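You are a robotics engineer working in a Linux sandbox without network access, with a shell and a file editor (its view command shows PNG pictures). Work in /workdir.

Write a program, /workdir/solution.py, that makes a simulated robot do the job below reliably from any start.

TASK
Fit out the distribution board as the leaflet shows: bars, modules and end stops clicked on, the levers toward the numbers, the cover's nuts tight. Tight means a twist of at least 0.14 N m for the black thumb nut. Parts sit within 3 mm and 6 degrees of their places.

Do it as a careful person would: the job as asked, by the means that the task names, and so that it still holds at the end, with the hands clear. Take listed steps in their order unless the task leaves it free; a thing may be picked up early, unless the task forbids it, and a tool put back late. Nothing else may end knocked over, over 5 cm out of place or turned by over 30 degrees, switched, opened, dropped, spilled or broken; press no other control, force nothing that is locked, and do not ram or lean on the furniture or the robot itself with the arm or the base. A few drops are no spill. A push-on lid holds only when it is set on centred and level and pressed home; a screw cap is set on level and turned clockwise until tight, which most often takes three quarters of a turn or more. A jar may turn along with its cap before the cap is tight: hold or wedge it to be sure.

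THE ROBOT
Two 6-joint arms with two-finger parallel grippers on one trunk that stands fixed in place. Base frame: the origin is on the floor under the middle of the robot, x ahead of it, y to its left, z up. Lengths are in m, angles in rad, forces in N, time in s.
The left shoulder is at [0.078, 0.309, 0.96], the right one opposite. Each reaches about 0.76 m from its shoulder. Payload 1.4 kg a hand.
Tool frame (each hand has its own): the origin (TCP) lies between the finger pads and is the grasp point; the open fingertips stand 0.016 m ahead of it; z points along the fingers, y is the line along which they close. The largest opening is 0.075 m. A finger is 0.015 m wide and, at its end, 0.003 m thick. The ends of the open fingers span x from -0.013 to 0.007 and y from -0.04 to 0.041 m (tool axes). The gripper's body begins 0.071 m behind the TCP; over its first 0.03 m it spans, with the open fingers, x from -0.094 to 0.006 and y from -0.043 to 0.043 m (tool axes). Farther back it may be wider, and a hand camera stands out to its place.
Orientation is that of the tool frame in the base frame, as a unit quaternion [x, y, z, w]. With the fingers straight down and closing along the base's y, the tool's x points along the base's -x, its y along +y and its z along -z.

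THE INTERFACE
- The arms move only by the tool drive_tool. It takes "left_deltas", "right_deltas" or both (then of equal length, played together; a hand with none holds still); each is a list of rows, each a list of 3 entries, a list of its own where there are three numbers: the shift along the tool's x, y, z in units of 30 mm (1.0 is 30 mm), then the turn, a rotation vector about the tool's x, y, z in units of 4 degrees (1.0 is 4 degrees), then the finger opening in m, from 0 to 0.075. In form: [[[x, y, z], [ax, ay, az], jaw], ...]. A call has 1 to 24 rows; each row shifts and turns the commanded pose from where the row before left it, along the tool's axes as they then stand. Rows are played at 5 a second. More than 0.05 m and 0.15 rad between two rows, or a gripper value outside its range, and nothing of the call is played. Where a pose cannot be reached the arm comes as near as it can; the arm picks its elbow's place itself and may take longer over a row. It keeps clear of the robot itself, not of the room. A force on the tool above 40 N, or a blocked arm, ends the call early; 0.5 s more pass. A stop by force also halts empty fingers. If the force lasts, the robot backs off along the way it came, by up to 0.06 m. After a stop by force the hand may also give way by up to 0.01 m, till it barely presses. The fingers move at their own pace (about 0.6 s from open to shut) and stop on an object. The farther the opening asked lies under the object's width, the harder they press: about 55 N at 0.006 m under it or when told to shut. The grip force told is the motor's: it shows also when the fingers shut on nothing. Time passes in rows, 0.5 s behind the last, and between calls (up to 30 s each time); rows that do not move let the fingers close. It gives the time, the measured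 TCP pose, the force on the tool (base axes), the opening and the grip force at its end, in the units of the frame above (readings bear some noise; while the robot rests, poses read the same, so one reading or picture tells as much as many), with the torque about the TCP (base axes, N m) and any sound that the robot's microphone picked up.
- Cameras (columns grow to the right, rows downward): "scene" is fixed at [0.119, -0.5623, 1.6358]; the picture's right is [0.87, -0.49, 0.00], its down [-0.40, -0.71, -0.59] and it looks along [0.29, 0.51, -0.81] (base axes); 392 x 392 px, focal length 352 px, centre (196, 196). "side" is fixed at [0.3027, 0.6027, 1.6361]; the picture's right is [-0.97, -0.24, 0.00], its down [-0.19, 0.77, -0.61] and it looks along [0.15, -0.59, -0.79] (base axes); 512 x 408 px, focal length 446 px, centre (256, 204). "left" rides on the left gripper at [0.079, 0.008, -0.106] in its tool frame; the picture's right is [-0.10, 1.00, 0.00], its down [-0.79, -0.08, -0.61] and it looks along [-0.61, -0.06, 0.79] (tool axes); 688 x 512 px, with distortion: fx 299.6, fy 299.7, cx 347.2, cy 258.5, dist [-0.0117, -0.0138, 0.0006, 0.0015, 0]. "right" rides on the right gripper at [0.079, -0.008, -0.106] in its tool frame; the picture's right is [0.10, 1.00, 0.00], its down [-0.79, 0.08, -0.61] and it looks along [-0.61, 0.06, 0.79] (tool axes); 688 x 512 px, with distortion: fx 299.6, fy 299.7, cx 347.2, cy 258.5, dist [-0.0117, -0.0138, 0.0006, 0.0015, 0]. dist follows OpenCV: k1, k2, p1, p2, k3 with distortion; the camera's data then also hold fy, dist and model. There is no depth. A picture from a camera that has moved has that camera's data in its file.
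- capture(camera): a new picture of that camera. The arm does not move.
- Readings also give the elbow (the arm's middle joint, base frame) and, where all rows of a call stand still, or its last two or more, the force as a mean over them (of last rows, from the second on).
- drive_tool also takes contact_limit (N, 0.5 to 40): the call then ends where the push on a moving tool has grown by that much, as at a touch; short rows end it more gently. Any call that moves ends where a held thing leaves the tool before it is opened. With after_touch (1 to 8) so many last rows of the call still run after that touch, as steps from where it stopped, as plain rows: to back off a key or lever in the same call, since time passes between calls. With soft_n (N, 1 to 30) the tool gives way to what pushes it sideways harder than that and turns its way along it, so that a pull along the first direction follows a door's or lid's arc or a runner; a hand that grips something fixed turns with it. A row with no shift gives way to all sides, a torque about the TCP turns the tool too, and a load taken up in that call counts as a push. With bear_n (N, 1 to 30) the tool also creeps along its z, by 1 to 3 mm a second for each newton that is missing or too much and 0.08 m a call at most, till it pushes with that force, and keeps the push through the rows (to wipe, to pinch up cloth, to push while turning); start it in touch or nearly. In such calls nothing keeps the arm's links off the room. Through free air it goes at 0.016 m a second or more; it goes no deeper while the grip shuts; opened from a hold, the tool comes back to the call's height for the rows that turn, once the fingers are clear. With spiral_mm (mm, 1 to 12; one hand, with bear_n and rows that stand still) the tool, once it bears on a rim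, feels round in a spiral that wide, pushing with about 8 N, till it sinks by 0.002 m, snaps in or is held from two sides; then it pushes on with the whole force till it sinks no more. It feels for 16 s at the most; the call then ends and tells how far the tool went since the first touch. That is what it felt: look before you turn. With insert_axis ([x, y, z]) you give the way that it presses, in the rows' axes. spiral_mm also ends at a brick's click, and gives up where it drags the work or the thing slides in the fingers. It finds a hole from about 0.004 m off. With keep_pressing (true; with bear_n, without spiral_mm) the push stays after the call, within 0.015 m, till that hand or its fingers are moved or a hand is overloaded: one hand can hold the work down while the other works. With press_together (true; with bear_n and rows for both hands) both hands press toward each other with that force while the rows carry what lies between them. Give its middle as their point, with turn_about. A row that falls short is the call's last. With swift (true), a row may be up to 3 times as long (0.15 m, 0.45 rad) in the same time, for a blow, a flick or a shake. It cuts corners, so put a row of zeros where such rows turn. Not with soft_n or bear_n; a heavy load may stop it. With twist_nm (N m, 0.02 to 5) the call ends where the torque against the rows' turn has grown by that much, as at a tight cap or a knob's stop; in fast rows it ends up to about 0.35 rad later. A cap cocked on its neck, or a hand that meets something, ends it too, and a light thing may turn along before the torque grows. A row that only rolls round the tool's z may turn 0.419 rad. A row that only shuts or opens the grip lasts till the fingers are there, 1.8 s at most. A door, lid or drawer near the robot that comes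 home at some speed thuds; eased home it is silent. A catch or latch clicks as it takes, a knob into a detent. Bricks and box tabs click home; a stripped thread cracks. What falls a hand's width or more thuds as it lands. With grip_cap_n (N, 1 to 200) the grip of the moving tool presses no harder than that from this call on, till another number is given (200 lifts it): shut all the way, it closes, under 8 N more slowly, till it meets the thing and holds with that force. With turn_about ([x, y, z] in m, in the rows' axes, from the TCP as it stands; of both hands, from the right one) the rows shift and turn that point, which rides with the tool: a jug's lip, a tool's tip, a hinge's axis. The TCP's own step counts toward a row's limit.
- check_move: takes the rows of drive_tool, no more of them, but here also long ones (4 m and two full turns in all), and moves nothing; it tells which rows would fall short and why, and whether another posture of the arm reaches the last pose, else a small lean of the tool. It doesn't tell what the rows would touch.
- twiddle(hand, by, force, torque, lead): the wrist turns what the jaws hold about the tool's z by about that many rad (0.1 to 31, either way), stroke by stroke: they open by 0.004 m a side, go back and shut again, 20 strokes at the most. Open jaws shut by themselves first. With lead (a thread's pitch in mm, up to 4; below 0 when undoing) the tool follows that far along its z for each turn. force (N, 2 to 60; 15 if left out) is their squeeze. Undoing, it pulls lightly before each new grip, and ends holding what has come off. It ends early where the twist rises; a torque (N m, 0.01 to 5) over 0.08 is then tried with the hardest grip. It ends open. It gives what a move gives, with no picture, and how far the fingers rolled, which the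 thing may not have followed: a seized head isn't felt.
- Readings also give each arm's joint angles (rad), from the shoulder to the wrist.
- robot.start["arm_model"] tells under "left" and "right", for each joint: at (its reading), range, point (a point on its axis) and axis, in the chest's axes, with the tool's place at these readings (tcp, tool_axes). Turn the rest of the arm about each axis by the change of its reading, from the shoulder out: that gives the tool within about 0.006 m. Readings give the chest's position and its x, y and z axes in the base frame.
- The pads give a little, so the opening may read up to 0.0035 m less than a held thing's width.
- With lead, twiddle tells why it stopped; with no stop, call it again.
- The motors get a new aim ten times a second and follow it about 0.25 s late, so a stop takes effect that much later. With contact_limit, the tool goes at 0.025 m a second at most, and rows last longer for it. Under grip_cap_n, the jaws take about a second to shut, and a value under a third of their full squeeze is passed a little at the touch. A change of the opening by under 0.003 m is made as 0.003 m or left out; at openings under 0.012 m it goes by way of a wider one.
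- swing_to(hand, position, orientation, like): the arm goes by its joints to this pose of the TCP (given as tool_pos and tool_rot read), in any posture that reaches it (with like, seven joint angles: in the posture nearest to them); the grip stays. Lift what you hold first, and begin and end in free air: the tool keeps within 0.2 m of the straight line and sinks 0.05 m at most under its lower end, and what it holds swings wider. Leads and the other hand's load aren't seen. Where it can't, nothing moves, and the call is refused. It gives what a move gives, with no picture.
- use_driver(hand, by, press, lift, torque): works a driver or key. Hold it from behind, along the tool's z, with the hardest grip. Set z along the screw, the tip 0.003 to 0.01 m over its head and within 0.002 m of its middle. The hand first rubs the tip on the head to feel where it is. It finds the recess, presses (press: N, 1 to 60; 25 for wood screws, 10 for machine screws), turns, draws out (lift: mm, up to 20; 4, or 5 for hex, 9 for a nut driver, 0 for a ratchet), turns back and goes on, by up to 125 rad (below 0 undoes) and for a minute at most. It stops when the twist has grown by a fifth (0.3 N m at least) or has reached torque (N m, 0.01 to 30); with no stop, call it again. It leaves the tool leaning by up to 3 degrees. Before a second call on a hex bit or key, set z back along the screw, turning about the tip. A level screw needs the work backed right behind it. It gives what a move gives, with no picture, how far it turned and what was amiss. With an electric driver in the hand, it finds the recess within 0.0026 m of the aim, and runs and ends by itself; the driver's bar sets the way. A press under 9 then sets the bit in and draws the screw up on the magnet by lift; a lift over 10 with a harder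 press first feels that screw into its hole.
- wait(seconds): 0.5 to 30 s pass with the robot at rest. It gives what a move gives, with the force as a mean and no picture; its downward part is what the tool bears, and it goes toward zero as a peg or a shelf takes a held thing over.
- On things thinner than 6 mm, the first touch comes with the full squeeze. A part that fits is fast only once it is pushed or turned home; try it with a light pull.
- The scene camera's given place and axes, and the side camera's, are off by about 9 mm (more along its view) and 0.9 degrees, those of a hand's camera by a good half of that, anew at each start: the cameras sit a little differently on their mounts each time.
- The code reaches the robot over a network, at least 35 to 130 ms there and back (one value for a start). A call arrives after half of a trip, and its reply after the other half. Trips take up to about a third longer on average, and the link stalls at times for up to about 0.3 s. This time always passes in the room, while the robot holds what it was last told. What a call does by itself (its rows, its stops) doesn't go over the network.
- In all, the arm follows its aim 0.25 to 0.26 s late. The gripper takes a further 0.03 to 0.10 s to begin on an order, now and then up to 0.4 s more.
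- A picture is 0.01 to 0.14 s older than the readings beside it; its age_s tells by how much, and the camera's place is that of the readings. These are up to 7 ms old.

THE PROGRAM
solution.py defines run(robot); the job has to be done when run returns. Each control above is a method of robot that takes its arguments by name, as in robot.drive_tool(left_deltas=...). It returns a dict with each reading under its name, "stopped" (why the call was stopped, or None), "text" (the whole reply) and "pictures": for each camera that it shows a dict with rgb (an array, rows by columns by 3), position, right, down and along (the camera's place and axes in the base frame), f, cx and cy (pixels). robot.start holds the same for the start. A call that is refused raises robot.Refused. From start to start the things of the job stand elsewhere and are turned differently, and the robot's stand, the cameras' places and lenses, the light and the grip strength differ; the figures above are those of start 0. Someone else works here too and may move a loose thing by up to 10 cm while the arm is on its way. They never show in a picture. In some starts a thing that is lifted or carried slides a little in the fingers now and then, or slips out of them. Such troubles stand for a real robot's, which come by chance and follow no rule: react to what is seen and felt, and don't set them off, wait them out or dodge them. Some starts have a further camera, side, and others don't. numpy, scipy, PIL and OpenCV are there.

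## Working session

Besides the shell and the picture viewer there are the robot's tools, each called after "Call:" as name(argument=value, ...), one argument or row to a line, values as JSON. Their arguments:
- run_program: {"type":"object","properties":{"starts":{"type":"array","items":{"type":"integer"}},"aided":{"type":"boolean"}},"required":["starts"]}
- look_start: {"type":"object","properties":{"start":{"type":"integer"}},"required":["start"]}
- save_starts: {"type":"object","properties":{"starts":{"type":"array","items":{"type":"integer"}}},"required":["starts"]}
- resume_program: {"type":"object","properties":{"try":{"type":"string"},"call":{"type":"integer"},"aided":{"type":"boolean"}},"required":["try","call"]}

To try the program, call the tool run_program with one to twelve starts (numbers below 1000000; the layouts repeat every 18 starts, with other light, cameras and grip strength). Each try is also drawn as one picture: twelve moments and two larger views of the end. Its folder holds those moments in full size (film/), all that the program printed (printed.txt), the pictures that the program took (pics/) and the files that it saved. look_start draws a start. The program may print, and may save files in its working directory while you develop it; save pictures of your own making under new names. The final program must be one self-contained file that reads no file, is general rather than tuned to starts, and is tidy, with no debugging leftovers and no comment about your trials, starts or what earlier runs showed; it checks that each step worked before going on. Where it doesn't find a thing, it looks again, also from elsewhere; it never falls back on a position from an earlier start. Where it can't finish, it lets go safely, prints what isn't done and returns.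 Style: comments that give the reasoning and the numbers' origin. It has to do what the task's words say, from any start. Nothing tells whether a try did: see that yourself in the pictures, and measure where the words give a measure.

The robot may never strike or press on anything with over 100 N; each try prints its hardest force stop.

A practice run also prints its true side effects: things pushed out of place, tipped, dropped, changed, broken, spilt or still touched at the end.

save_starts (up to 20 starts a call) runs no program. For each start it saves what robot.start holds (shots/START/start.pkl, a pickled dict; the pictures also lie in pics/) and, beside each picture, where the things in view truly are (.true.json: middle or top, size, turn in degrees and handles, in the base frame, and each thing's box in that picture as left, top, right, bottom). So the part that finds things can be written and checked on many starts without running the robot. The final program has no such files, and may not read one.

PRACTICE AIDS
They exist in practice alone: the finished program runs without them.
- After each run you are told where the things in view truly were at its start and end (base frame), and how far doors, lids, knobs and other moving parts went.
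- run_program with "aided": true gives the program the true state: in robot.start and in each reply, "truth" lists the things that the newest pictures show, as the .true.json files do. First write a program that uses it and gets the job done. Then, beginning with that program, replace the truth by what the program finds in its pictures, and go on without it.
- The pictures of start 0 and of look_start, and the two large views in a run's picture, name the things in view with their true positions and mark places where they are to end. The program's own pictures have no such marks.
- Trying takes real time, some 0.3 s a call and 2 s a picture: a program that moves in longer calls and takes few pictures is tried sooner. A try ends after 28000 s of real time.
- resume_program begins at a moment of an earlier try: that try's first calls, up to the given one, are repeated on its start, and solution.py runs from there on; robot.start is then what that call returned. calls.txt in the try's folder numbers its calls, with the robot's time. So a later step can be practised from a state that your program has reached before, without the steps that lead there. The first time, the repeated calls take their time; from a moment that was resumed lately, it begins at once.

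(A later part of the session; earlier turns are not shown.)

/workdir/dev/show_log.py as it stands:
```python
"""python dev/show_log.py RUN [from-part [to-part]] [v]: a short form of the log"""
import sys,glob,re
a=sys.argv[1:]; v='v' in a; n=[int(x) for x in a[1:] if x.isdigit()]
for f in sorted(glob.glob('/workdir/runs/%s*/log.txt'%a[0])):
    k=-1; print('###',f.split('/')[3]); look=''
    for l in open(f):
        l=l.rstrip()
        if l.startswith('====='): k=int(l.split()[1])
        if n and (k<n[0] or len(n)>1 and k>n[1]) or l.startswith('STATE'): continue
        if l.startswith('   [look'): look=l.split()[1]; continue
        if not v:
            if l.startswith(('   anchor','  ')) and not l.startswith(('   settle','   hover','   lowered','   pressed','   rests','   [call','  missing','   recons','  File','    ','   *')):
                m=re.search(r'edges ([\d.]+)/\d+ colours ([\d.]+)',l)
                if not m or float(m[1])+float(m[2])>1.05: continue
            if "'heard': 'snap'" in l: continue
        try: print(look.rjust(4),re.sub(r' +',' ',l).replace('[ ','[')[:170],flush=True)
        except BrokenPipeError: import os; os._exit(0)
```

```bash
cd /workdir; for s in 0 3; do python dev/show_log.py 035_start$s 17 | grep -v "settle\|\* twist 0.[01]" | sed 's/turn \[[^]]*\]//' | head -70 | cut -c1-130; done
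```

```text
### 035_start0
     ===== 17 cover
     PLAN cover piR32/6~25 fiR20/6 0.8 t=31 call 29 cpu 39
  37 PLAN cover fiR22/6 0.2 t=71 call 37 cpu 40
  42  hover off [0.4 0.7 17.1]  F [0.7 1.2 -2.6] w 7.7 [0.484 -0.041 0.815]
  42  lowered off [-0.1 0.4 -1.4]  F [1.2 0.4 1. ] w 7.7 [0.485 -0.041 0.797]
  42  pressed off [-0.3 0.9 -1.5]  F [6. 2.1 1.5] w 7.7 [0.485 -0.041 0.797] False
  51  rests [-0.594 -0.35 -0.851] [-0.024 -0.197 -0.046] 1.56
  51 ===== 18 thumb nut
  51 PLAN thumb nut piL30/22 fiL30/22 0.8 t=89 call 51 cpu 44
  62 PLAN thumb nut fiL30/22 0.8 t=108 call 62 cpu 45
  68  hover off [-0. 0.2 8. ]  F [2.1 -1.2 1.3] w 20.6 [0.486 0.092 0.83 ]
  68  lowered off [-1.2 -0. 1.7]  F [0.2 1.5 2.2] w 20.6 [0.485 0.093 0.824]
  68  pressed off [-0.7 0.7 0.6]  F [-2.1 0.9 0. ] w 20.6 [0.485 0.093 0.823] False
  76  rests [-2.215 0.987 1.251] [-0.001 0.326 0.739] 1.62
  76 PLAN stroke left 168 tilt 10
  78  * twist 0.33 z 0.00 hand [-0.094 -1.173 10.993] [-2.3 0.6 -0.3] w 20.6 [0.485 0.093 0.817]
  78  * twist 0.24 z 0.00 hand [1.234 -2.932 9.457] [1.1 -0.8 -0.9] w 20.6 [0.485 0.093 0.817]
  78  * twist 0.30 z 0.00 hand [-0.112 -2.648 9.747] [-0.1 -1.5 -0.8] w 20.6 [0.485 0.093 0.817]
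  78  * twist 0.24 z 0.00 hand [-0.725 -2.683 9.88 ] [0.6 -0.5 -0.5] w 20.6 [0.485 0.093 0.817]
  78  * twist 0.20 z 0.00 hand [2.711 -0.412 12.165] [9.1 -4. 1.1] w 20.9 [0.485 0.093 0.817]
  78  * twist 0.23 z 0.00 hand [1.838 -2.946 11.984] [5.1 -1.8 1. ] w 20.6 [0.485 0.093 0.817]
  78  * twist 0.33 z 0.00 hand [-0.059 -2.904 11.836] [6.7 -4. -0.9] w 20.6 [0.485 0.093 0.817]
  78  * twist 0.42 z 0.00 hand [-0.873 -1.812 11.309] [-13.3 4.8 -1.9] w 20.6 [0.485 0.093 0.817]
  78  * full grip twist 0.38 [56.0]
  78  * full grip twist 0.51 [54.0]
  78  * the left arm cannot reach there
 247  * nut ends [0.481 0.59 1.063] 0.90
 247 ===== 19 thumb nut
 247 PLAN thumb nut piR20/22 fiR20/22 0.8 t=435 call 247 cpu 49
 258 PLAN thumb nut fiR19/22 0.4 t=453 call 258 cpu 50
 265  hover off [-1. 0.5 6.8]  F [-0.4 -0.5 0.8] w 20.6 [0.485 0.093 0.817]
 265  lowered off [-0. 0.4 0.4]  F [3.6 1.1 3.6] w 20.6 [0.485 0.093 0.817]
 265  pressed off [0. 0. 0.7]  F [-4.9 -1.6 -1. ] w 20.6 [0.485 0.093 0.817] False
 275  rests [0.139 0.278 0.896] [-0.747 -0.507 1.522] 1.53
 275 PLAN stroke right 168 tilt 0
 277  * twist 0.26 z 0.00 hand [0.109 0.247 11.458] [7.9 2.9 -1. ] w 20.9 [0.485 0.093 0.817]
 277  * twist 0.27 z 0.00 hand [1.128 -0.548 8.577] [-9.4 -2.9 1.4] w 20.9 [0.485 0.093 0.817]
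 277  * twist 0.39 z 0.00 hand [1.83 -1.163 8.498] [-13.2 -3.3 0.3] w 20.6 [0.485 0.093 0.817]
 277  * twist 0.38 z 0.00 hand [2.96 -1.255 9.706] [14.9 3.5 -1.3] w 20.6 [0.485 0.093 0.817]
 277  * full grip twist 0.45 [54.0]
 277  * full grip twist 0.52 [54.0]
 277  * full grip twist 0.51 [54.0]
 434  * nut ends [-0.545 0.378 1.519] 0.87
 434 wall 1014 cpu 53
### 035_start3
     ===== 17 cover
     PLAN cover piR32/6~-25 fiR20/6 1.4 t=29 call 29 cpu 36
  37 PLAN cover fiR22/6 0.4 t=68 call 37 cpu 37
  42  hover off [0.8 -2.2 17.4]  F [3.2 0.1 -3.3] w 7.6 [0.535 -0.143 0.815]
  42  lowered off [0.4 -0.3 -1.2]  F [1.7 0.2 2.8] w 7.6 [0.535 -0.141 0.797]
  42  pressed off [0.3 -1.5 -1. ]  F [-1.8 0.3 0. ] w 7.6 [0.535 -0.141 0.797] False
  51  rests [0.508 -0.549 -0.416] [-0.403 0.217 -0.384] 1.62
  51 ===== 18 thumb nut
  51 PLAN thumb nut piL30/22 fiL30/22 0.8 t=86 call 51 cpu 39
  62 PLAN thumb nut fiL29/22 0.7 t=101 call 62 cpu 40
  67  hover off [0. 0.7 6.6]  F [-2.6 0.9 -1.6] w 20.7 [0.535 -0.005 0.83 ]
  67  lowered off [0.6 -1.4 -0.6]  F [7.2 -4.3 1.1] w 20.7 [0.535 -0.007 0.823]
  67  pressed off [0.6 -1.2 -0.4]  F [-1.6 0.5 0.3] w 20.7 [0.535 -0.007 0.823] False
  77  rests [-1.35 1.42 1.07] [-0.246 0.05 0.538] 1.61
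  77 thumb nut: no hand can turn the nut
  77 thumb nut: no hand can turn the nut
  77 thumb nut: no hand can turn the nut
  77 thumb nut: no hand can turn the nut
  77 thumb nut: no hand can turn the nut
  77 thumb nut: no hand can turn the nut
  77 thumb nut: no hand can turn the nut
  77 thumb nut: no hand can turn the nut
  77 thumb nut: no hand can turn the nut
  77 GAVE UP thumb nut
  77 wall 253 cpu 43
```

```bash
cd /workdir; ls; wc -l src/*.py dev/*.py; cat src/n_actions.py
```

```text
backup
dev
lst.py
lst2.py
pics
runs
shots
solution.py
src
start0
tmp
up.py
   109 src/a_geom.py
   144 src/b_solids.py
   115 src/c_models.py
   306 src/d_vision.py
    91 src/e_kinematics.py
   113 src/f_calibration.py
   239 src/g_arm.py
   176 src/h_things.py
   278 src/i_scene.py
    65 src/j_routes.py
    55 src/k_grasps.py
   322 src/l_plan.py
    13 src/m_seats.py
   324 src/n_actions.py
   138 src/o_job.py
    52 dev/arm0.py
    28 dev/base0.py
     8 dev/build.py
   170 dev/dv.py
    34 dev/kin.py
    29 dev/kin0.py
    24 dev/looks.py
    27 dev/replay.py
    18 dev/show.py
    17 dev/show_log.py
    21 dev/survey_prog.py
    88 dev/xp.py
  3004 total


# ---------------------------------------------------------------------------
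# Taking, moving and setting down
# ---------------------------------------------------------------------------
HOME = np.array([-0.5, 0.1, 1.68, 1.35, 1.58, -0.3])  # beside the table, out of the other arm's way
SQUEEZE = 10 * MM  # the jaws are told so much under a thing's width; from 6 mm on that gives the full grip


def look(scene, arm):
    """A new picture, which corrects the arm's calibration and tells how its load sits."""
    view = scene.view(arm)
    found = scene.anchor(view)
    if DEBUG: print('   anchor %.2f/%d' % (found.score, found.count), found.twist[:3] / MM, found.twist[3:] / DEG)
    if arm.held:
        scene.locate_held(view)
    if DEBUG: debug_picture(scene, view)
    return view


def obstacles_for(scene, arm):
    return scene.others(arm.held) + arm.other.bodies()


def travel(scene, arm, T):
    if arm.adrift:
        arm.regain_track()
    arm.follow(route(arm, T, obstacles_for(scene, arm)))


def hover(scene, arm, T):
    """Go to where the hand is just clear above the pose T, and look."""
    go_home(scene, arm.other)
    travel(scene, arm, above(arm, T, obstacles_for(scene, arm)))
    return look(scene, arm)


def go_home(scene, arm):
    if norm(arm.q - HOME) > 0.15:
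        travel(scene, arm, scene.calibration.tool(arm.side, HOME))


def rise(scene, arm):
    """Go straight up until hand and load are clear."""
    arm.follow(arm.line(above(arm, arm.tool(), obstacles_for(scene, arm)), 8 * MM))


def descend(arm, T, careful=False):
    """Come straight down to a pose, after moving over it."""
    over = raised(arm, T, max(0.0, apply(arm.tool(), PAD)[2] - apply(T, PAD)[2]))
    if careful:
        arm.settle(over, 0.8 * MM, tries=3)
    arm.follow(arm.line(over, 8 * MM) * (not careful) + arm.line(T, 8 * MM, over), free=False)


def differ(A, B, shift, turn):
    """Whether two poses are more than so many mm or degrees apart."""
    way = twist_between(A, B)
    return norm(way[:3]) > shift * MM or norm(way[3:]) > turn * DEG


def find_again(scene, view, thing):
    """Measure a thing from close by. Gives whether it is still near enough to where the plan had it."""
    before = thing.T
    if scene.locate(view, thing) < 0.9 and scene.locate(view, thing, 10, 15) < 1.1:
        scene.things.remove(thing)
        raise Trouble("the %s is not where it was" % thing.kind.name)
    return not differ(before, thing.T, 6, 7)


def grip(arm, thing, step):
    """Shut the jaws. Gives whether they hold something of the right width; the pads give by up to 3.5 mm."""
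    arm.set_jaw(max(0.0, step.width - SQUEEZE))
    if DEBUG: print('   closed %.1f on %.1f' % (arm.width / MM, step.width / MM), 'miss', (inv(thing.T @ step.grasp @ leaning(step.lean)) @ arm.tool())[:3, 3] / MM)
    if not -4 * MM < arm.width - step.width < 3 * MM:
        arm.set_jaw(step.width + step.room)
        return False
    # The flat jaws have turned the thing square to them and pushed it to their middle.
    held = inv(arm.tool()) @ thing.T
    across, pads = held[:3, :3] @ step.grasp[:3, 1], apply(held @ step.grasp, PAD)
    turn = unit(cross(across, Y)) * math.acos(min(1.0, across[1]))
    arm.held, arm.grip = thing, twisted(held, np.concatenate([-pads[1] * Y, turn]), pads)
    arm.first_grip, arm.grip_doubt, arm.most_shown = arm.grip, 2.5 if step.lean else 0.8 if thing.flat else 1.5, 0.0
    arm.holding, arm.closed, thing.flat = step.width, arm.width, False
    return True


def let_go(arm, room):
    arm.held = None
    arm.set_jaw(arm.holding + room)


def pick(scene, thing, step, *_):
    arm, grasp = step.arm, step.grasp @ leaning(step.lean)
    arm.jaw = min(step.width + step.room, WIDE_OPEN)
    if not find_again(scene, hover(scene, arm, thing.T @ grasp), thing):
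        return
    descend(arm, thing.T @ grasp, step.room < JAW_ROOM)
    scene.locate(look(scene, arm), thing, 1.5, 2)
    # For a flat thing the fingertips are let rest on the table, so that they get all of its height.
    T = thing.T @ grasp
    low = height_of(hand_at(arm.side, T, arm.jaw)) < 2.5 * MM
    if arm.settle(T, 1.2 * MM, tries=3, height=0.7) > 3.5 * MM:
        raise Trouble("the fingers do not get round the %s" % thing.kind.name)
    if low:
        arm.follow([arm.motors(shifted(T, -1.5 * MM * Z))], free=False)
    if not grip(arm, thing, step):
        raise Trouble("the jaws have missed the %s" % thing.kind.name)
    rise(scene, arm)
    look(scene, arm)


def set_down(scene, thing, step, *_):
    arm = step.arm
    hover(scene, arm, step.T @ inv(arm.grip))
    descend(arm, shifted(step.T, -2.5 * MM * Z) @ inv(arm.grip))
    let_go(arm, step.room)
    thing.T, thing.flat = step.T, True
    rise(scene, arm)
    find_again(scene, look(scene, arm), thing)


def hand_over(scene, thing, offer, take, *_):
    giver, taker = offer.arm, take.arm
    go_home(scene, taker)
    travel(scene, giver, offer.T @ offer.grasp)
    look(scene, giver)
    if differ(inv(offer.grasp), giver.grip, 4, 6):
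        return
    taker.jaw = min(take.width + take.room, WIDE_OPEN)
    travel(scene, taker, thing.T @ take.grasp @ pose(-0.04 * Z))
    # The two arms' calibrations may disagree by some millimetres, so the taker goes by its own pictures.
    for back, doubt in ((0.018, 4.0), (0.0, 1.5)):
        if scene.locate(look(scene, taker), thing, doubt, 0.6 * doubt) < 0.8 and back:
            raise Trouble("the %s hand does not see the %s" % (taker.name, thing.kind.name))
        T = thing.T @ take.grasp
        start = T @ pose(apply(inv(T), taker.tool()[:3, 3])[2] * Z)
        taker.follow(taker.line(start, 8 * MM) + taker.line(T @ pose(-back * Z), 8 * MM, start))
    taker.settle(T, 1.2 * MM, tries=3, height=1.0)
    taken = grip(taker, thing, take)
    leaver = giver if taken else taker
    if taken:
        let_go(giver, offer.room)
    leaver.follow(leaver.line(leaver.tool() @ pose(-0.04 * Z), 10 * MM))
    go_home(scene, leaver)
    if not taken:
        raise Trouble("the %s hand has missed the %s" % (taker.name, thing.kind.name))
    look(scene, taker)


def drag(scene, thing, step, *_):
    """Draw a thing along with a fingertip pressed on it: rubber holds better on the thing than that does on wood."""
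    arm, shift = step.arm, step.T[:3, 3] - thing.T[:3, 3]
    arm.jaw = 0.0
    if not find_again(scene, hover(scene, arm, thing.T @ step.grasp), thing):
        return
    T = thing.T @ step.grasp
    descend(arm, T, True)
    force, tip = 6 * (0.4 * unit(shift) - Z), 16 * MM * Z
    path = arm.line(shifted(T, 1.1 * shift), 6 * MM, T)  # the thing lags by about a tenth
    commands = arm.lead([arm.q] * 2 + path + path[-1:] * 2)
    play({arm: [q + share * arm.push(q, force, tip) for q, share in zip(commands, [0.5] + [1] * (len(path) + 1) + [0.5, 0])]})
    thing.T = step.T
    rise(scene, arm)
    view = look(scene, arm)
    scene.locate(view, thing, 10, 15)
    find_again(scene, view, thing)


# ---------------------------------------------------------------------------
# Fitting
# ---------------------------------------------------------------------------
# How far over its seat a part first meets its counterpart and how far down it is led before it is pressed (mm), how far
# aside it comes down past its neighbour (mm), how hard it is pressed (N), and whether it clicks. Clips take at about 14 N.
Fitting = namedtuple("Fitting", "depth lowest aside force clicks")


def fitting_of(thing):
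    if thing.kind.name.endswith(" bar"):
        return Fitting(6, -2, 0.0, 22, True)
    return {ENTRY: Fitting(22, -2, 0.0, 8, False), BUSBAR: Fitting(7.4, -2, 0.0, 25, True), COVER: Fitting(14, -2, 0.0, 8, False),
            NUT: Fitting(4, 1.5, 0.0, 5, False), STOP: Fitting(5, -2, 2.5, 22, True)}.get(thing.shape, Fitting(5, -2, 4.0, 22, True))


def press(arm, force, point):
    """Push with what is in the hand and ease off again. Gives whether something clicked."""
    shares, more = (0.2, 0.4, 0.6, 0.8, 1, 1, 1, 0.6, 0.3, 0.1), arm.push(arm.q, force, point)
    arm.heard = ""
    arm.lag.fade(len(shares), 0)
    play({arm: [arm.q + share * more for share in shares]})
    return bool(arm.heard)


def fit_in(scene, thing, step, *_):
    arm, seat, how = step.arm, step.T, fitting_of(thing)
    # Modules are set on from left to right, so their free side is the right; the end stops' is the outer one.
    outward = thing.shape is STOP and apply(inv(scene.base.T), seat[:3, 3])[1] > 0
    aside = how.aside * MM * scene.base.T[:3, 1] * (1 if outward else -1)

    def tool_at(offset, height):
        return shifted(seat, offset + height * MM * Z) @ inv(arm.grip)

    def miss():
        return (thing.T[:3, 3] - seat[:3, 3]) / MM

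    hover(scene, arm, tool_at(aside, 0))
    if differ(inv(step.grasp), arm.grip, 2.5, 4):
        return
    descend(arm, tool_at(aside, how.depth + 5), True)
    for attempt in range(12):
        if attempt % (2 if how.clicks else 3) == 0:
            look(scene, arm)
            if differ(inv(step.grasp), arm.grip, 4, 8):
                rise(scene, arm)
                return
        # What the pictures say may be off by a millimetre: each new try aims a little farther out.
        aim, foot = 0.45 * MM * math.sqrt(attempt) * rz(2.4 * attempt) @ X, arm.grip[:3, 3]
        over = tool_at(aim + aside / 4, how.depth + 3)
        if arm.settle(over, (0.9 if how.clicks else 0.6) * MM, foot, 4) > 5 * MM:
            raise Trouble("something is in the way of the %s" % thing.kind.name)
        if DEBUG: print('   hover', where(arm, seat))
        arm.follow(arm.line(tool_at(aim, how.lowest), 4 * MM, over), free=False)
        if DEBUG: print('   lowered', where(arm, seat))
        if how.clicks or miss()[2] < 7:
            # A module is leant on its neighbour meanwhile, which keeps it in its place on the rail.
            clicked = press(arm, -how.force * Z - 2.5 * unit(aside) * (how.aside > 3), foot)
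            if DEBUG: print('   pressed', where(arm, seat), clicked)
            if clicked or not how.clicks and miss()[2] < 2 and norm(miss()) < 4.5:
                break
        arm.follow(arm.line(over, 6 * MM))
    else:
        raise Trouble("the %s does not go in" % thing.kind.name)
    if thing.shape is NUT:
        catch_thread(arm, thing)
    let_go(arm, TIGHT_ROOM)
    thing.T = seat
    rise(scene, arm)
    score = scene.locate(look(scene, arm), thing, 2, 2)
    if DEBUG: print('   rests', (inv(seat) @ thing.T)[:3, 3] / MM, rotvec((inv(seat) @ thing.T)[:3, :3]) / DEG, '%.2f' % score)
    # A click says that a part is home. The others have to be seen there.
    if how.clicks or score > 0.9 and not differ(seat, thing.T, 3, 180 if thing.shape is NUT else 6):
        thing.T, thing.fitted = seat, True


ACTIONS = {"pick": pick, "set down": set_down, "offer": hand_over, "drag": drag, "fit": fit_in}


# ---------------------------------------------------------------------------
# Tightening the nuts. An upright hand hardly reaches the studs, so the hand
# may be tilted and then circles the nut.
# ---------------------------------------------------------------------------
NUT_WIDTH, NUT_ROOM = 22 * MM, 10 * MM
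TURN_STEP = 6 * DEG
NUT_GRIP = 40  # N
TIGHT = 0.2  # N m over what the joints' friction shows while the nut runs free; a margin on the 0.14 asked for


def catch_thread(arm, nut):
    """Turn a nut a little before it is let go, so that the fingers cannot lift it off again."""
    tools = [twisted(arm.tool(), np.concatenate([np.zeros(3), -k * TURN_STEP * Z]), nut.middle()) for k in range(1, 5)]
    with contextlib.suppress(Trouble):
        arm.follow([arm.motors(T) for T in tools], free=False)


def best_stroke(scene, nut, doubt):
    """An arm and its poses, in the nut's frame, for a long clockwise stroke with the hand as upright as it can be."""
    angles, options, obstacles = -np.arange(0, 2 * math.pi, TURN_STEP), [], scene.others(nut)
    for tilt in np.arange(-40, 41, 10) * DEG:
        grasps = poses(10 * MM * Z, turns(2, angles) @ ry(tilt) @ DOWN) @ pose(MM * X - PAD)
        tools = shifted(nut.T, (seat_of(scene, (0, 0, POST_TOP + 3))[2, 3] - nut.T[2, 3]) * Z) @ grasps
        for arm in scene.arms:
            room = arm.calibration.rough_motors(arm.side, tools)[1]
            good = [free > 0.15 and clearance(hand_at(arm.side, T, NUT_WIDTH + NUT_ROOM), obstacles, 2 * MM) > 1.5 * MM
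                    for T, free in zip(tools, room)]
            for first, count in itertools.product(range(len(angles)), range(6, 29, 2)):
                part = np.arange(first, first + count + 1) % len(angles)
                if all(good[k] for k in part):
                    cost = 15 / count + abs(tilt) + 6 * max(0, 0.45 - room[part].min()) ** 2 + doubt * np.random.random()
                    options.append((cost, arm, grasps[part]))
    if not options:
        raise Trouble("no hand can turn the nut")
    return min(options, key=lambda entry: entry[0])[1:]


def tighten(scene, nut, doubt):
    """Turn a nut down stroke by stroke until it stands firm."""
    arm, stroke = best_stroke(scene, nut, doubt)
    if DEBUG: print('PLAN stroke', arm.name, (len(stroke) - 1) * 6, 'tilt %.0f' % (math.acos(-stroke[0][2, 2]) / DEG))
    down = seat_of(scene, (0, 0, POST_TOP + 3))[2, 3]
    arm.jaw = NUT_WIDTH + NUT_ROOM
    hover(scene, arm, nut.T @ stroke[0])
    descend(arm, nut.T @ stroke[0], True)
    twists, firm = [], 0
    try:
        while firm < 2:
            if len(twists) > 120:
                raise Trouble("the nut does not get tight")
            path = [arm.motors(nut.T @ grasp) for grasp in stroke]
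            if arm.settle(nut.T @ stroke[0], 1.5 * MM, tries=4, height=0.7) > 4 * MM:
                raise Trouble("the fingers do not get round the nut")
            arm.set_jaw(NUT_WIDTH - SQUEEZE, grip_cap_n=NUT_GRIP)
            if abs(arm.width - NUT_WIDTH) > 4 * MM:
                raise Trouble("the jaws have missed the nut")
            for part in np.array_split(np.arange(1, len(path)), math.ceil(len(path) / 8)):
                arm.follow([path[k] for k in part], free=False)
                twists.append((arm.torque + cross(arm.tool()[:3, 3] - nut.middle(), arm.force))[2])
                firm = firm + 1 if twists[-1] > min(np.median(twists), 0.15) + TIGHT else 0
                nut.T = shifted(nut.T, -min(len(part) * TURN_STEP / (2 * math.pi) * PITCH * MM, nut.T[2, 3] - down) * Z)
                if DEBUG: print('   * twist %.2f' % twists[-1], 'z %.2f' % ((nut.T[2, 3] - down) / MM), 'hand', apply(inv(nut.T) @ arm.tool(), PAD) / MM, arm.force, 'w %.1f' % (arm.width / MM), truth_of(scene, nut, 'nut'))
                if firm == 2:
                    break
            if DEBUG and firm == 2: strip_test(arm, nut)
            arm.set_jaw(NUT_WIDTH + NUT_ROOM)
            if firm < 2:
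                arm.follow(path[-2::-1])
    finally:
        arm.set_jaw(NUT_WIDTH + NUT_ROOM, grip_cap_n=200)
    rise(scene, arm)
    seen = Thing(nut.kind, shifted(nut.T, (down - nut.T[2, 3]) * Z))
    found = fit(look(scene, arm), [seen], scene.others(nut), TABLE, seen.middle(), spread((0.7, 0.7, 3), 0.5))
    if DEBUG: print('   * nut ends', found.twist[:3] / MM, '%.2f' % found.score)
    nut.T = found.move @ seen.T
    if found.twist[2] > 2 * MM:
        raise Trouble("the nut is not down on the cover")
```

```bash
cd /workdir; cat src/o_job.py; cat src/m_seats.py; cat dev/dv.py; cat dev/head.txt; cat dev/build.py
```

```text
# ---------------------------------------------------------------------------
# The job
# ---------------------------------------------------------------------------
# Joint angles, the same for both arms, from which the hands' cameras see the whole table from several sides.
SURVEY = np.array([(0.06, 0.34, 1.5, 1.37, 1.42, 0.03), (0.18, 0.58, 1.33, 1.1, 2.0, -1.75), (0.55, 0.41, 1.66, 0.84, 2.26, -1.88),
                   (0.38, 0.45, 1.45, 1.25, 1.6, 0.6), (0.08, 0.72, 1.19, 1.26, 0.9, 1.82), (-0.31, 0.68, 1.44, 0.73, 0.97, 1.93)])
MOST_TROUBLES, MOST_ACTIONS = 8, 30  # for one part


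def move_both(scene, q):
    play({arm: [q, q] for arm in scene.arms})


def calibrate_cameras(scene):
    for q in SURVEY:
        move_both(scene, q)
        shots = []
        for jaw in (WIDE_OPEN, 0.04, 0.012):
            for arm in scene.arms:
                arm.jaw = jaw
            play({arm: [q] * 3 for arm in scene.arms})
            shots.append([(arm.picture(), arm.width) for arm in scene.arms])
        with contextlib.suppress(Trouble):
            for arm, own in zip(scene.arms, zip(*shots)):
                calibrate_camera(arm, own)
            return
    raise Trouble("the hands' cameras do not show the fingers")


def survey(scene, vary=0.0):
    """Look over the whole table and find every loose thing anew. With `vary` (rad) it looks from other places."""
    views = []
    for q in SURVEY + vary * np.random.default_rng().uniform(-1, 1, SURVEY.shape):
        move_both(scene, q)
        views.append([scene.view(arm) for arm in scene.arms])
    move_both(scene, HOME)
    views = [view for k in (0, 3, 4, 2, 5, 1) for view in views[k]]  # those that show the base best come first
    scene.things = [thing for thing in scene.things if thing.fitted]
    if not scene.fixtures:
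        scene.calibrate(views)
    for view in views:
        scene.anchor(view)
    if not scene.fixtures:
        scene.find_fixtures(views)
    scene.find_things(views)
    if DEBUG: print('SURVEY', *['%s %s %s%.2f' % (t.kind.name, t.middle(), '' if t.flat else 'PROPPED ', t.score) for t in scene.things if not t.fitted], 'missing %s' % [k for k in KINDS if scene.missing(KINDS[k])], sep='\n  ')


def choose(scene, kind, seat):
    """The loose thing of a kind for a seat: the one in hand, else the leftmost for a seat on the left."""
    loose = [thing for thing in scene.things if thing.kind is kind and not thing.fitted]
    side = 1 if seat[1, 3] > scene.base.T[1, 3] else -1
    return max(loose, key=lambda thing: side * thing.middle()[1] + any(arm.held is thing for arm in scene.arms), default=None)


def advance(scene, thing, seat, doubt, park=False, away_from=None):
    """Do the next step that brings a thing nearer to its seat or, to park it, to a free place. Gives that step's verb."""
    planner = Planner(scene, thing, doubt, away_from=away_from)
    steps, cost = planner.plan(seat, park)
    if not steps and not np.isfinite(planner.starts()[0]).any():
        steps = [step for step in [planner.drag()] if step]
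        blocker = not steps and not park and blocker_of(scene, thing)
        if blocker:
            put_aside(scene, blocker, doubt, thing)
            return "clear"
    if not steps:
        raise Trouble("there is no way to bring the %s to its seat" % thing.kind.name)
    if DEBUG: print('PLAN', thing.kind.name, show_steps(steps), '%.1f' % cost, 't=%.0f call %d cpu %.0f' % (scene.arms[0].robot.t, scene.arms[0].robot.n, time.process_time()))
    ACTIONS[steps[0].verb](scene, thing, *steps)
    return steps[0].verb


def put_aside(scene, thing, doubt, away_from=None):
    seat = seat_of(scene, dict(SEATS)[thing.kind.name])
    for _ in range(6):
        if advance(scene, thing, seat, doubt, True, away_from) == "set down" and thing.flat:
            return
    raise Trouble("the %s cannot be put aside" % thing.kind.name)


def in_the_way(scene, wanted):
    """A thing other than the wanted one that is in a hand or lies in the base; or None."""
    held = [arm.held for arm in scene.arms if arm.held]
    strays = [thing for thing in scene.things if not thing.fitted and thing.shape is not COVER and overlap(thing, scene.base) > 0.5]
    return next((thing for thing in held or strays if thing is not wanted), None)


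def recover(scene):
    """After a trouble: forget what has been dropped and get the hands clear."""
    for arm in scene.arms:
        if arm.has_lost():
            scene.things.remove(arm.held)
            arm.held = None
    for arm in scene.arms:
        with contextlib.suppress(Trouble):
            if height_of(arm.bodies()) < 0.08:
                rise(scene, arm)


def install(scene, kind, seat):
    """Bring one part to its seat, whatever happens on the way. Gives whether it is there."""
    thing, troubles, surveys = None, 0, 0
    for _ in range(MOST_ACTIONS):
        try:
            thing, doubt = thing if thing and thing.fitted else choose(scene, kind, seat), min(0.3 * troubles, 1.0)
            stray = in_the_way(scene, thing)
            if thing and thing.fitted:
                if thing.shape is NUT:
                    tighten(scene, thing, doubt)
                return True
            if stray:
                put_aside(scene, stray, doubt)
            elif thing:
                advance(scene, thing, seat, doubt)
            else:
                for arm in scene.arms:
                    go_home(scene, arm)
                survey(scene, min(0.08 * surveys, 0.16))
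                surveys += 1
        except Trouble as trouble:
            print("%s: %s" % (kind.name, trouble))
            troubles += 1
            recover(scene)
        if troubles > MOST_TROUBLES or surveys > 4:
            break
    return False


def begin(robot):
    calibration = Calibration()
    left, right = (Arm(robot, name, calibration) for name in ("left", "right"))
    left.other, right.other = right, left
    scene = Scene(calibration, (left, right))
    calibrate_cameras(scene)
    survey(scene)
    return scene


# The leaflet's steps in their order: what goes where (mm, in the board's frame).
SEATS = ([("blue bar", (61, 62, 13)), ("green bar", (61, -62, 13)), ("cable entry", (-78, 60, FLOOR)), ("cable entry", (-78, -60, FLOOR)),
          ("main switch", (0, 90, FOOT)), ("leakage breaker", (0, 54, FOOT))]
         + [(band + " breaker", (0, 27 - 18 * k, FOOT)) for k, band in enumerate(BANDS[2:])]
         + [("blank module", (0, -99, FOOT)), ("end stop", (0, 115, FOOT)), ("end stop", (0, -115, FOOT)),
            ("busbar", (-36.5, -27, FOOT + 46 - 7.4)), ("cover", (0, 0, POST_TOP - 40)),
            ("thumb nut", (0, STUD_Y, POST_TOP + 3 + THREAD)), ("thumb nut", (0, -STUD_Y, POST_TOP + 3 + THREAD))])


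def seat_of(scene, place):
    return scene.base.T @ pose(np.array(place) * MM)
"""development helpers"""
import sys,pickle,glob,os,time
for _f in sorted(glob.glob('/workdir/src/[a-y]_*.py')): exec(compile(open(_f).read(),_f,'exec'))
DEBUG=False
np.set_printoptions(precision=3,suppress=True,linewidth=170)
def cam_pose(p): 
    U,_,V=np.linalg.svd(np.column_stack([p['right'],p['down'],p['along']])); return pose(p['position'],U@V)
def grid(ims,n):
    ims=list(ims); h=max(i.shape[0] for i in ims); w=max(i.shape[1] for i in ims)
    ims=[cv2.copyMakeBorder(i,0,h-i.shape[0],0,w-i.shape[1],0) for i in ims]
    while len(ims)%n: ims.append(np.zeros_like(ims[0]))
    return np.vstack([np.hstack(ims[i:i+n]) for i in range(0,len(ims),n)])
def overlay(view,bodies,others,table,size=None,s=2,label='',pad=25,gamma=1.0,full=False):
    es=[Edges(view,[b],[o for o in list(bodies)+list(others) if o is not b],table,limit=3000) for b in bodies]
    uv=np.vstack([view.project(e.P) for e in es])
    x0=y0=0; x1,y1=view.size
    if len(uv) and not full:
        x0,y0=np.maximum(uv.min(0)-pad,0).astype(int); x1,y1=np.minimum(uv.max(0)+pad,view.size).astype(int)
    if size: s=min(size[0]/(x1-x0),size[1]/(y1-y0))
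    im=np.ascontiguousarray(view.rgb[y0:y1,x0:x1,::-1])
    if gamma!=1: im=(255*(im/255.)**gamma).astype('u1')
    im=cv2.resize(im,None,fx=s,fy=s,interpolation=cv2.INTER_CUBIC)
    for e in es:
        if not len(e): continue
        uv,n,_=e.in_picture(view,e.P)
        for u,m in zip(uv,n):
            c=(u-[x0,y0]+0.5)*s-0.5; t=np.array([-m[1],m[0]])*2
            cv2.line(im,tuple(np.round((c-t)*16).astype(int)),tuple(np.round((c+t)*16).astype(int)),(255,0,255),1,cv2.LINE_AA,4)
    im=np.ascontiguousarray(im[::-1,::-1]); cv2.putText(im,label,(3,14),0,0.5,(0,255,255),1); return im
def rectify(view,T,xr,yr,z,res,grid_mm=10):
    """picture on plane z of frame T; X up, Y left (mm)"""
    xs=np.arange(xr[1],xr[0],-res); ys=np.arange(yr[1],yr[0],-res)
    P=np.stack(np.broadcast_arrays(xs[:,None],ys[None,:],float(z)),-1)*MM
    uv=view.project(apply(T,P)).astype('f4'); im=cv2.remap(np.ascontiguousarray(view.rgb[...,::-1]),uv[...,0],uv[...,1],cv2.INTER_CUBIC)
    if grid_mm:
      for x in range(int(np.ceil(xr[0]/grid_mm))*grid_mm,int(xr[1]),grid_mm):
        cv2.putText(im,str(x),(0,int((xr[1]-x)/res)+4),0,0.35,(0,255,255))
        for y in range(int(np.ceil(yr[0]/grid_mm))*grid_mm,int(yr[1]),grid_mm): cv2.circle(im,(int(round((yr[1]-y)/res)),int(round((xr[1]-x)/res))),1,(255,0,255),-1)
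      for y in range(int(np.ceil(yr[0]/grid_mm))*grid_mm,int(yr[1]),grid_mm): cv2.putText(im,str(y),(int((yr[1]-y)/res)-8,10),0,0.35,(0,255,255))
    return im
def refit_planes(shape,items,table,fixed=(),iters=4,sig=1.5,verbose=True,ps=0.01):
    """items: (view, T, others). Free offsets of all planes, with per-view poses. Prints changes."""
    nP=len(shape.planes); d=np.zeros(nP); tw=np.zeros((len(items),6))
    E=[Edges(v,[Body(shape,T)],o,(table if table is not None else T),limit=3000) for v,T,o in items]
    for it in range(iters):
        span=[4,3,2.5,2,2,2][it]; N=nP+6*len(items); rows=[];res=[];ws=[]
        for k,((v,T,o),e) in enumerate(zip(items,E)):
            src=shape.source[e.index]; i1=shape.first[src[:,0]]+src[:,1]; i2=shape.first[src[:,0]]+src[:,2]
            A=np.stack([shape.planes[i1,:3],shape.planes[i2,:3]],1).astype(float); Ai=T[:3,:3]@np.linalg.pinv(A)
            P=e.P+Ai[:,:,0]*d[i1,None]+Ai[:,:,1]*d[i2,None]; P=apply(twisted(np.eye(4),tw[k],T[:3,3]),P)
            off,found,gain=e.measure(v,P,span); J=np.zeros((len(P),N)); r=np.arange(len(P))
            J[r,i1]=np.einsum('ij,ij->i',Ai[:,:,0],e.side)*gain; J[r,i2]=np.einsum('ij,ij->i',Ai[:,:,1],e.side)*gain
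            J[:,nP+6*k:nP+6*k+6]=np.hstack([e.side,np.cross(P-T[:3,3],e.side)])*gain[:,None]
            rows.append(J); res.append(off); ws.append(found**2*e.weight*4)
        J=np.vstack(rows); r=np.concatenate(res); w0=np.concatenate(ws)
        pr=np.r_[np.full(nP,1/(sig*MM)**2),np.tile([1/ps**2]*3+[1/.03**2]*3,len(items))]
        for k,s in enumerate(shape.solids):
            sl=slice(shape.first[k],shape.first[k]+len(s.planes))
            if s.print_only: pr[sl][np.abs(s.planes[:,2])>.9]=1e10
        for k,n in fixed:
            s=shape.solids[k]; pr[shape.first[k]:shape.first[k]+len(s.planes)][np.abs(s.planes[:,:3]@n)>.9]=1e11
        x=np.r_[d,tw.ravel()]; st=np.zeros(N)
        for _ in range(4):
            w=w0/(1+((r-J@st)/(0.35*span))**2)**2; H=J.T@(J*w[:,None])+np.diag(pr); st=np.linalg.solve(H,J.T@(w*r)-pr*x)
        x+=st; d=x[:nP]; tw=x[nP:].reshape(-1,6)
    sd=np.sqrt(np.diag(np.linalg.inv(H)))[:nP]; names=list(COLOURS)
    for k,s in enumerate(shape.solids):
        if s.smooth and len(s.planes)>8:
            sl=slice(shape.first[k],shape.first[k]+len(s.planes)); n=s.planes[:,:3]; m=np.abs(n[:,2])<.5
            W=1/sd[sl][m]; c=np.linalg.lstsq(np.c_[n[m,:2],np.ones(m.sum())]*W[:,None],d[sl][m]*W,rcond=None)[0]
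            top=np.argmax(n[:,2]); print(k,names[s.paint],'rod centre',np.round((s.corners.mean(0)[:2]+c[:2])*1e3,1),'dr %.1f'%(c[2]*1e3),'top %.1f'%((s.corners[:,2].max()+d[sl][top])*1e3)); continue
        out=[]
        for ax in range(3):
            for sg in(-1,1):
                j=np.argmax(s.planes[:,ax]*sg); g=shape.first[k]+j
                out.append(('%6.1f'%(sg*(-s.planes[j,3]+d[g])*1e3))+('?' if sd[g]>0.6*MM else ' '))
        print('%2d %-8s'%(k,names[s.paint]),'x',out[0],out[1],'y',out[2],out[3],'z',out[4],out[5])
    return [twisted(T,t) for (v,T,o),t in zip(items,tw)]
def logged(fn):
    import traceback
    def run(robot):
        sys.stdout=open('log.txt','w',buffering=1); t0=time.time()
        try: fn(robot)
        except Exception: traceback.print_exc(file=sys.stdout); sys.__stdout__.write('EXC\n')
        print('wall %.0f cpu %.0f'%(time.time()-t0,time.process_time()))
    return run
def make_arms(robot):
    cal=Calibration(); L,R=Arm(robot,'left',cal),Arm(robot,'right',cal); L.other,R.other=R,L; return cal,L,R
class Counted:
    """robot wrapper that counts calls and logs them"""
    def __init__(s,robot,n=0): s.__dict__.update(robot=robot,n=n,verbose=False,t=0)
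    def __getattr__(s,k):
        v=getattr(s.robot,k)
        if not callable(v) or k=='Refused': return v
        def f(**kw):
            if s.n>s.__dict__.get('limit',1e9): raise Watchdog()
            s.n+=1; r=v(**kw); s.t=r.get('time_s',s.t); s.truth=r.get('truth',s.__dict__.get('truth'))
            extra={x:r[x] for x in r if not x.startswith(('left_','right_','chest','left joints allow','right joints allow','taken')) and x not in('time_s','text','pictures','stopped','truth','stops so far')}
            if extra or r.get('stopped'): print('   [call %d %s]'%(s.n,k),r.get('stopped'),extra)
            return r
        return f
def _ids():
    d={'kind:'+k:v for k,v in KINDS.items()}; d.update({'shape:'+k:v.shape for k,v in KINDS.items()}); d.update(basekind=BASE_KIND,base=BASE,rest=REST); return d
def save_state(name,obj,robot):
    ids={id(v):k for k,v in _ids().items()}; ids[id(robot)]='robot'
    class P(pickle.Pickler):
        def persistent_id(s,o): return ids.get(id(o))
    P(open(name+'.state','wb')).dump((obj,robot.n)); print('STATE',name,'at call',robot.n,'t',robot.t)
def load_state(path,robot):
    ids=_ids(); ids['robot']=robot
    class U(pickle.Unpickler):
        def persistent_load(s,k): return ids[k]
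    obj,robot.n=U(open(path,'rb')).load(); return obj
class Stub: pass
def offline(state,start):
    """load a state offline; gives (obj, viewer) where viewer(path, jaw) makes a View from a saved picture"""
    import json
    robot=Stub(); robot.start=pickle.load(open(f'/workdir/shots/{start}/start.pkl','rb'))
    o=load_state(state,robot); sc=o[0] if isinstance(o,tuple) else o
    cal,L,R=make_arms(robot); m0={'left':L.mount,'right':R.mount}
    def viewer(path,jaw):
        p=json.load(open(path.replace('.png','.json'))); p['rgb']=cv2.imread(path)[...,::-1].copy()
        a=[a for a in sc.arms if a.name in os.path.basename(path)][0]
        a.q=inverse(a.side,camera_pose(p)@inv(m0[a.name]))[0]; a.width=jaw
        return sc.view(a,p)
    return o,viewer

def where(arm,S):
    d=inv(S)@arm.tool()@arm.grip; tr=[np.array(t['centre']) for t in arm.robot.__dict__.get('truth') or [] if arm.held and arm.held.kind.name.split()[-1] in t['name']]; tr=min(tr,key=lambda c:norm(c-arm.held.middle())) if tr else ''
    return 'off %s turn %s F %s w %.1f %s'%((d[:3,3]/MM).round(1),(rotvec(d[:3,:3])/DEG).round(1),arm.force,arm.width/MM,tr)
def show_steps(steps):
    return ' '.join('%s%s%d/%d'%(x.verb[:2],x.arm.name[0].upper(),round(np.degrees(np.arccos(np.clip(-(x.T@x.grasp@leaning(x.lean))[2,2],-1,1)))),round(x.width/MM))+'!'*bool(x.room<.01)+('~%d'%round(x.lean/DEG) if x.lean else '') for x in steps)
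def debug_picture(scene,view):
    """remember the believed state with each picture, to draw overlays offline"""
    n=view.arm.robot.n
    st=dict(n=n,arm=view.arm.name,T=view.T,f=view.f,centre=view.centre,k=view.k,base=scene.base.T,things=[(t.kind.name,t.T,t.fitted,t.flat) for t in scene.things],hand=[b.T for b in view.hand],stand=[f.T for f in scene.fixtures],jpg=cv2.imencode('.jpg',view.rgb[...,::-1],[1,95])[1])
    pickle.dump(st,open('looks.pkl','ab')); print('   [look %d %s]'%(n,view.arm.name))
def dev_run(robot,resume=None,first=0,last=99,per_part=170):
    """the job with checkpoints"""
    robot=Counted(robot)
    scene=load_state(resume,robot) if resume else begin(robot)
    for k,(name,place) in list(enumerate(SEATS))[first:last]:
        print('=====',k,name); save_state('p%d'%k,scene,robot); robot.limit=robot.n+per_part
        if not install(scene,KINDS[name],seat_of(scene,place)): print('GAVE UP',name); break
    else: save_state('p%d'%(k+1),scene,robot)
    for arm in scene.arms: go_home(scene,arm)
    return scene

def grip_change(a,b):
    d=b@inv(a); return '%s%s'%(((apply(d,PAD)-PAD)/MM).round(1),(rotvec(d[:3,:3])/DEG).round(1))
def record_move(commands,part,q_before,reply):
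    import inspect
    who=[f.function for f in inspect.stack(0)[2:5]]
    for a,qs in commands.items():
        pickle.dump(dict(n=a.robot.n,side=a.side,before=q_before[a],cmds=[qs[min(i,len(qs)-1)] for i in part],after=a.q,who=who,x=a.lag.x.copy(),held=a.held and a.held.kind.name,force=a.force,torque=a.torque,stopped=reply['stopped'],t=reply['time_s']),open('moves.pkl','ab'))
class Watchdog(Exception): pass

def truth_of(scene,thing,word,T=None):
    """true centre of the nearest thing with that word in its name, minus the believed one; board axes via the cover"""
    tr=scene.arms[0].robot.__dict__.get('truth') or []
    c=[np.array(t['centre']) for t in tr if word in t['name']]
    return min(c,key=lambda x:norm(x-thing.middle())) if c else None

def strip_test(arm,nut):
    arm.set_jaw(0.005,grip_cap_n=200)
    for k in range(3):
        tools=[twisted(arm.tool(),np.r_[0,0,0,0,0,-k*4*DEG],nut.middle()) for k in range(1,5)]
        try: arm.follow([arm.motors(T) for T in tools],free=False)
        except Trouble as e: print('   *',e); break
        print('   * full grip twist %.2f'%(arm.torque+cross(arm.tool()[:3,3]-nut.middle(),arm.force))[2],[t['yaw'] for t in arm.robot.truth or [] if 'nut' in t['name']])
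import sys; sys.path.insert(0,'/workdir/dev'); import build; lib=build.load(); globals().update({k:v for k,v in vars(lib).items() if not k.startswith('__')})
"""concatenate src into dev/lib.py (with dev helpers) and import it"""
import glob,sys,os,importlib.util
def source(): return ''.join(open(f).read() for f in sorted(glob.glob('/workdir/src/[a-y]_*.py')))
def load():
    import types
    m=types.ModuleType('lib'); sys.modules['lib']=m
    for f in ('dv',): exec(compile(open('/workdir/dev/%s.py'%f).read(),'/workdir/dev/%s.py'%f,'exec'),m.__dict__)
    return m
```

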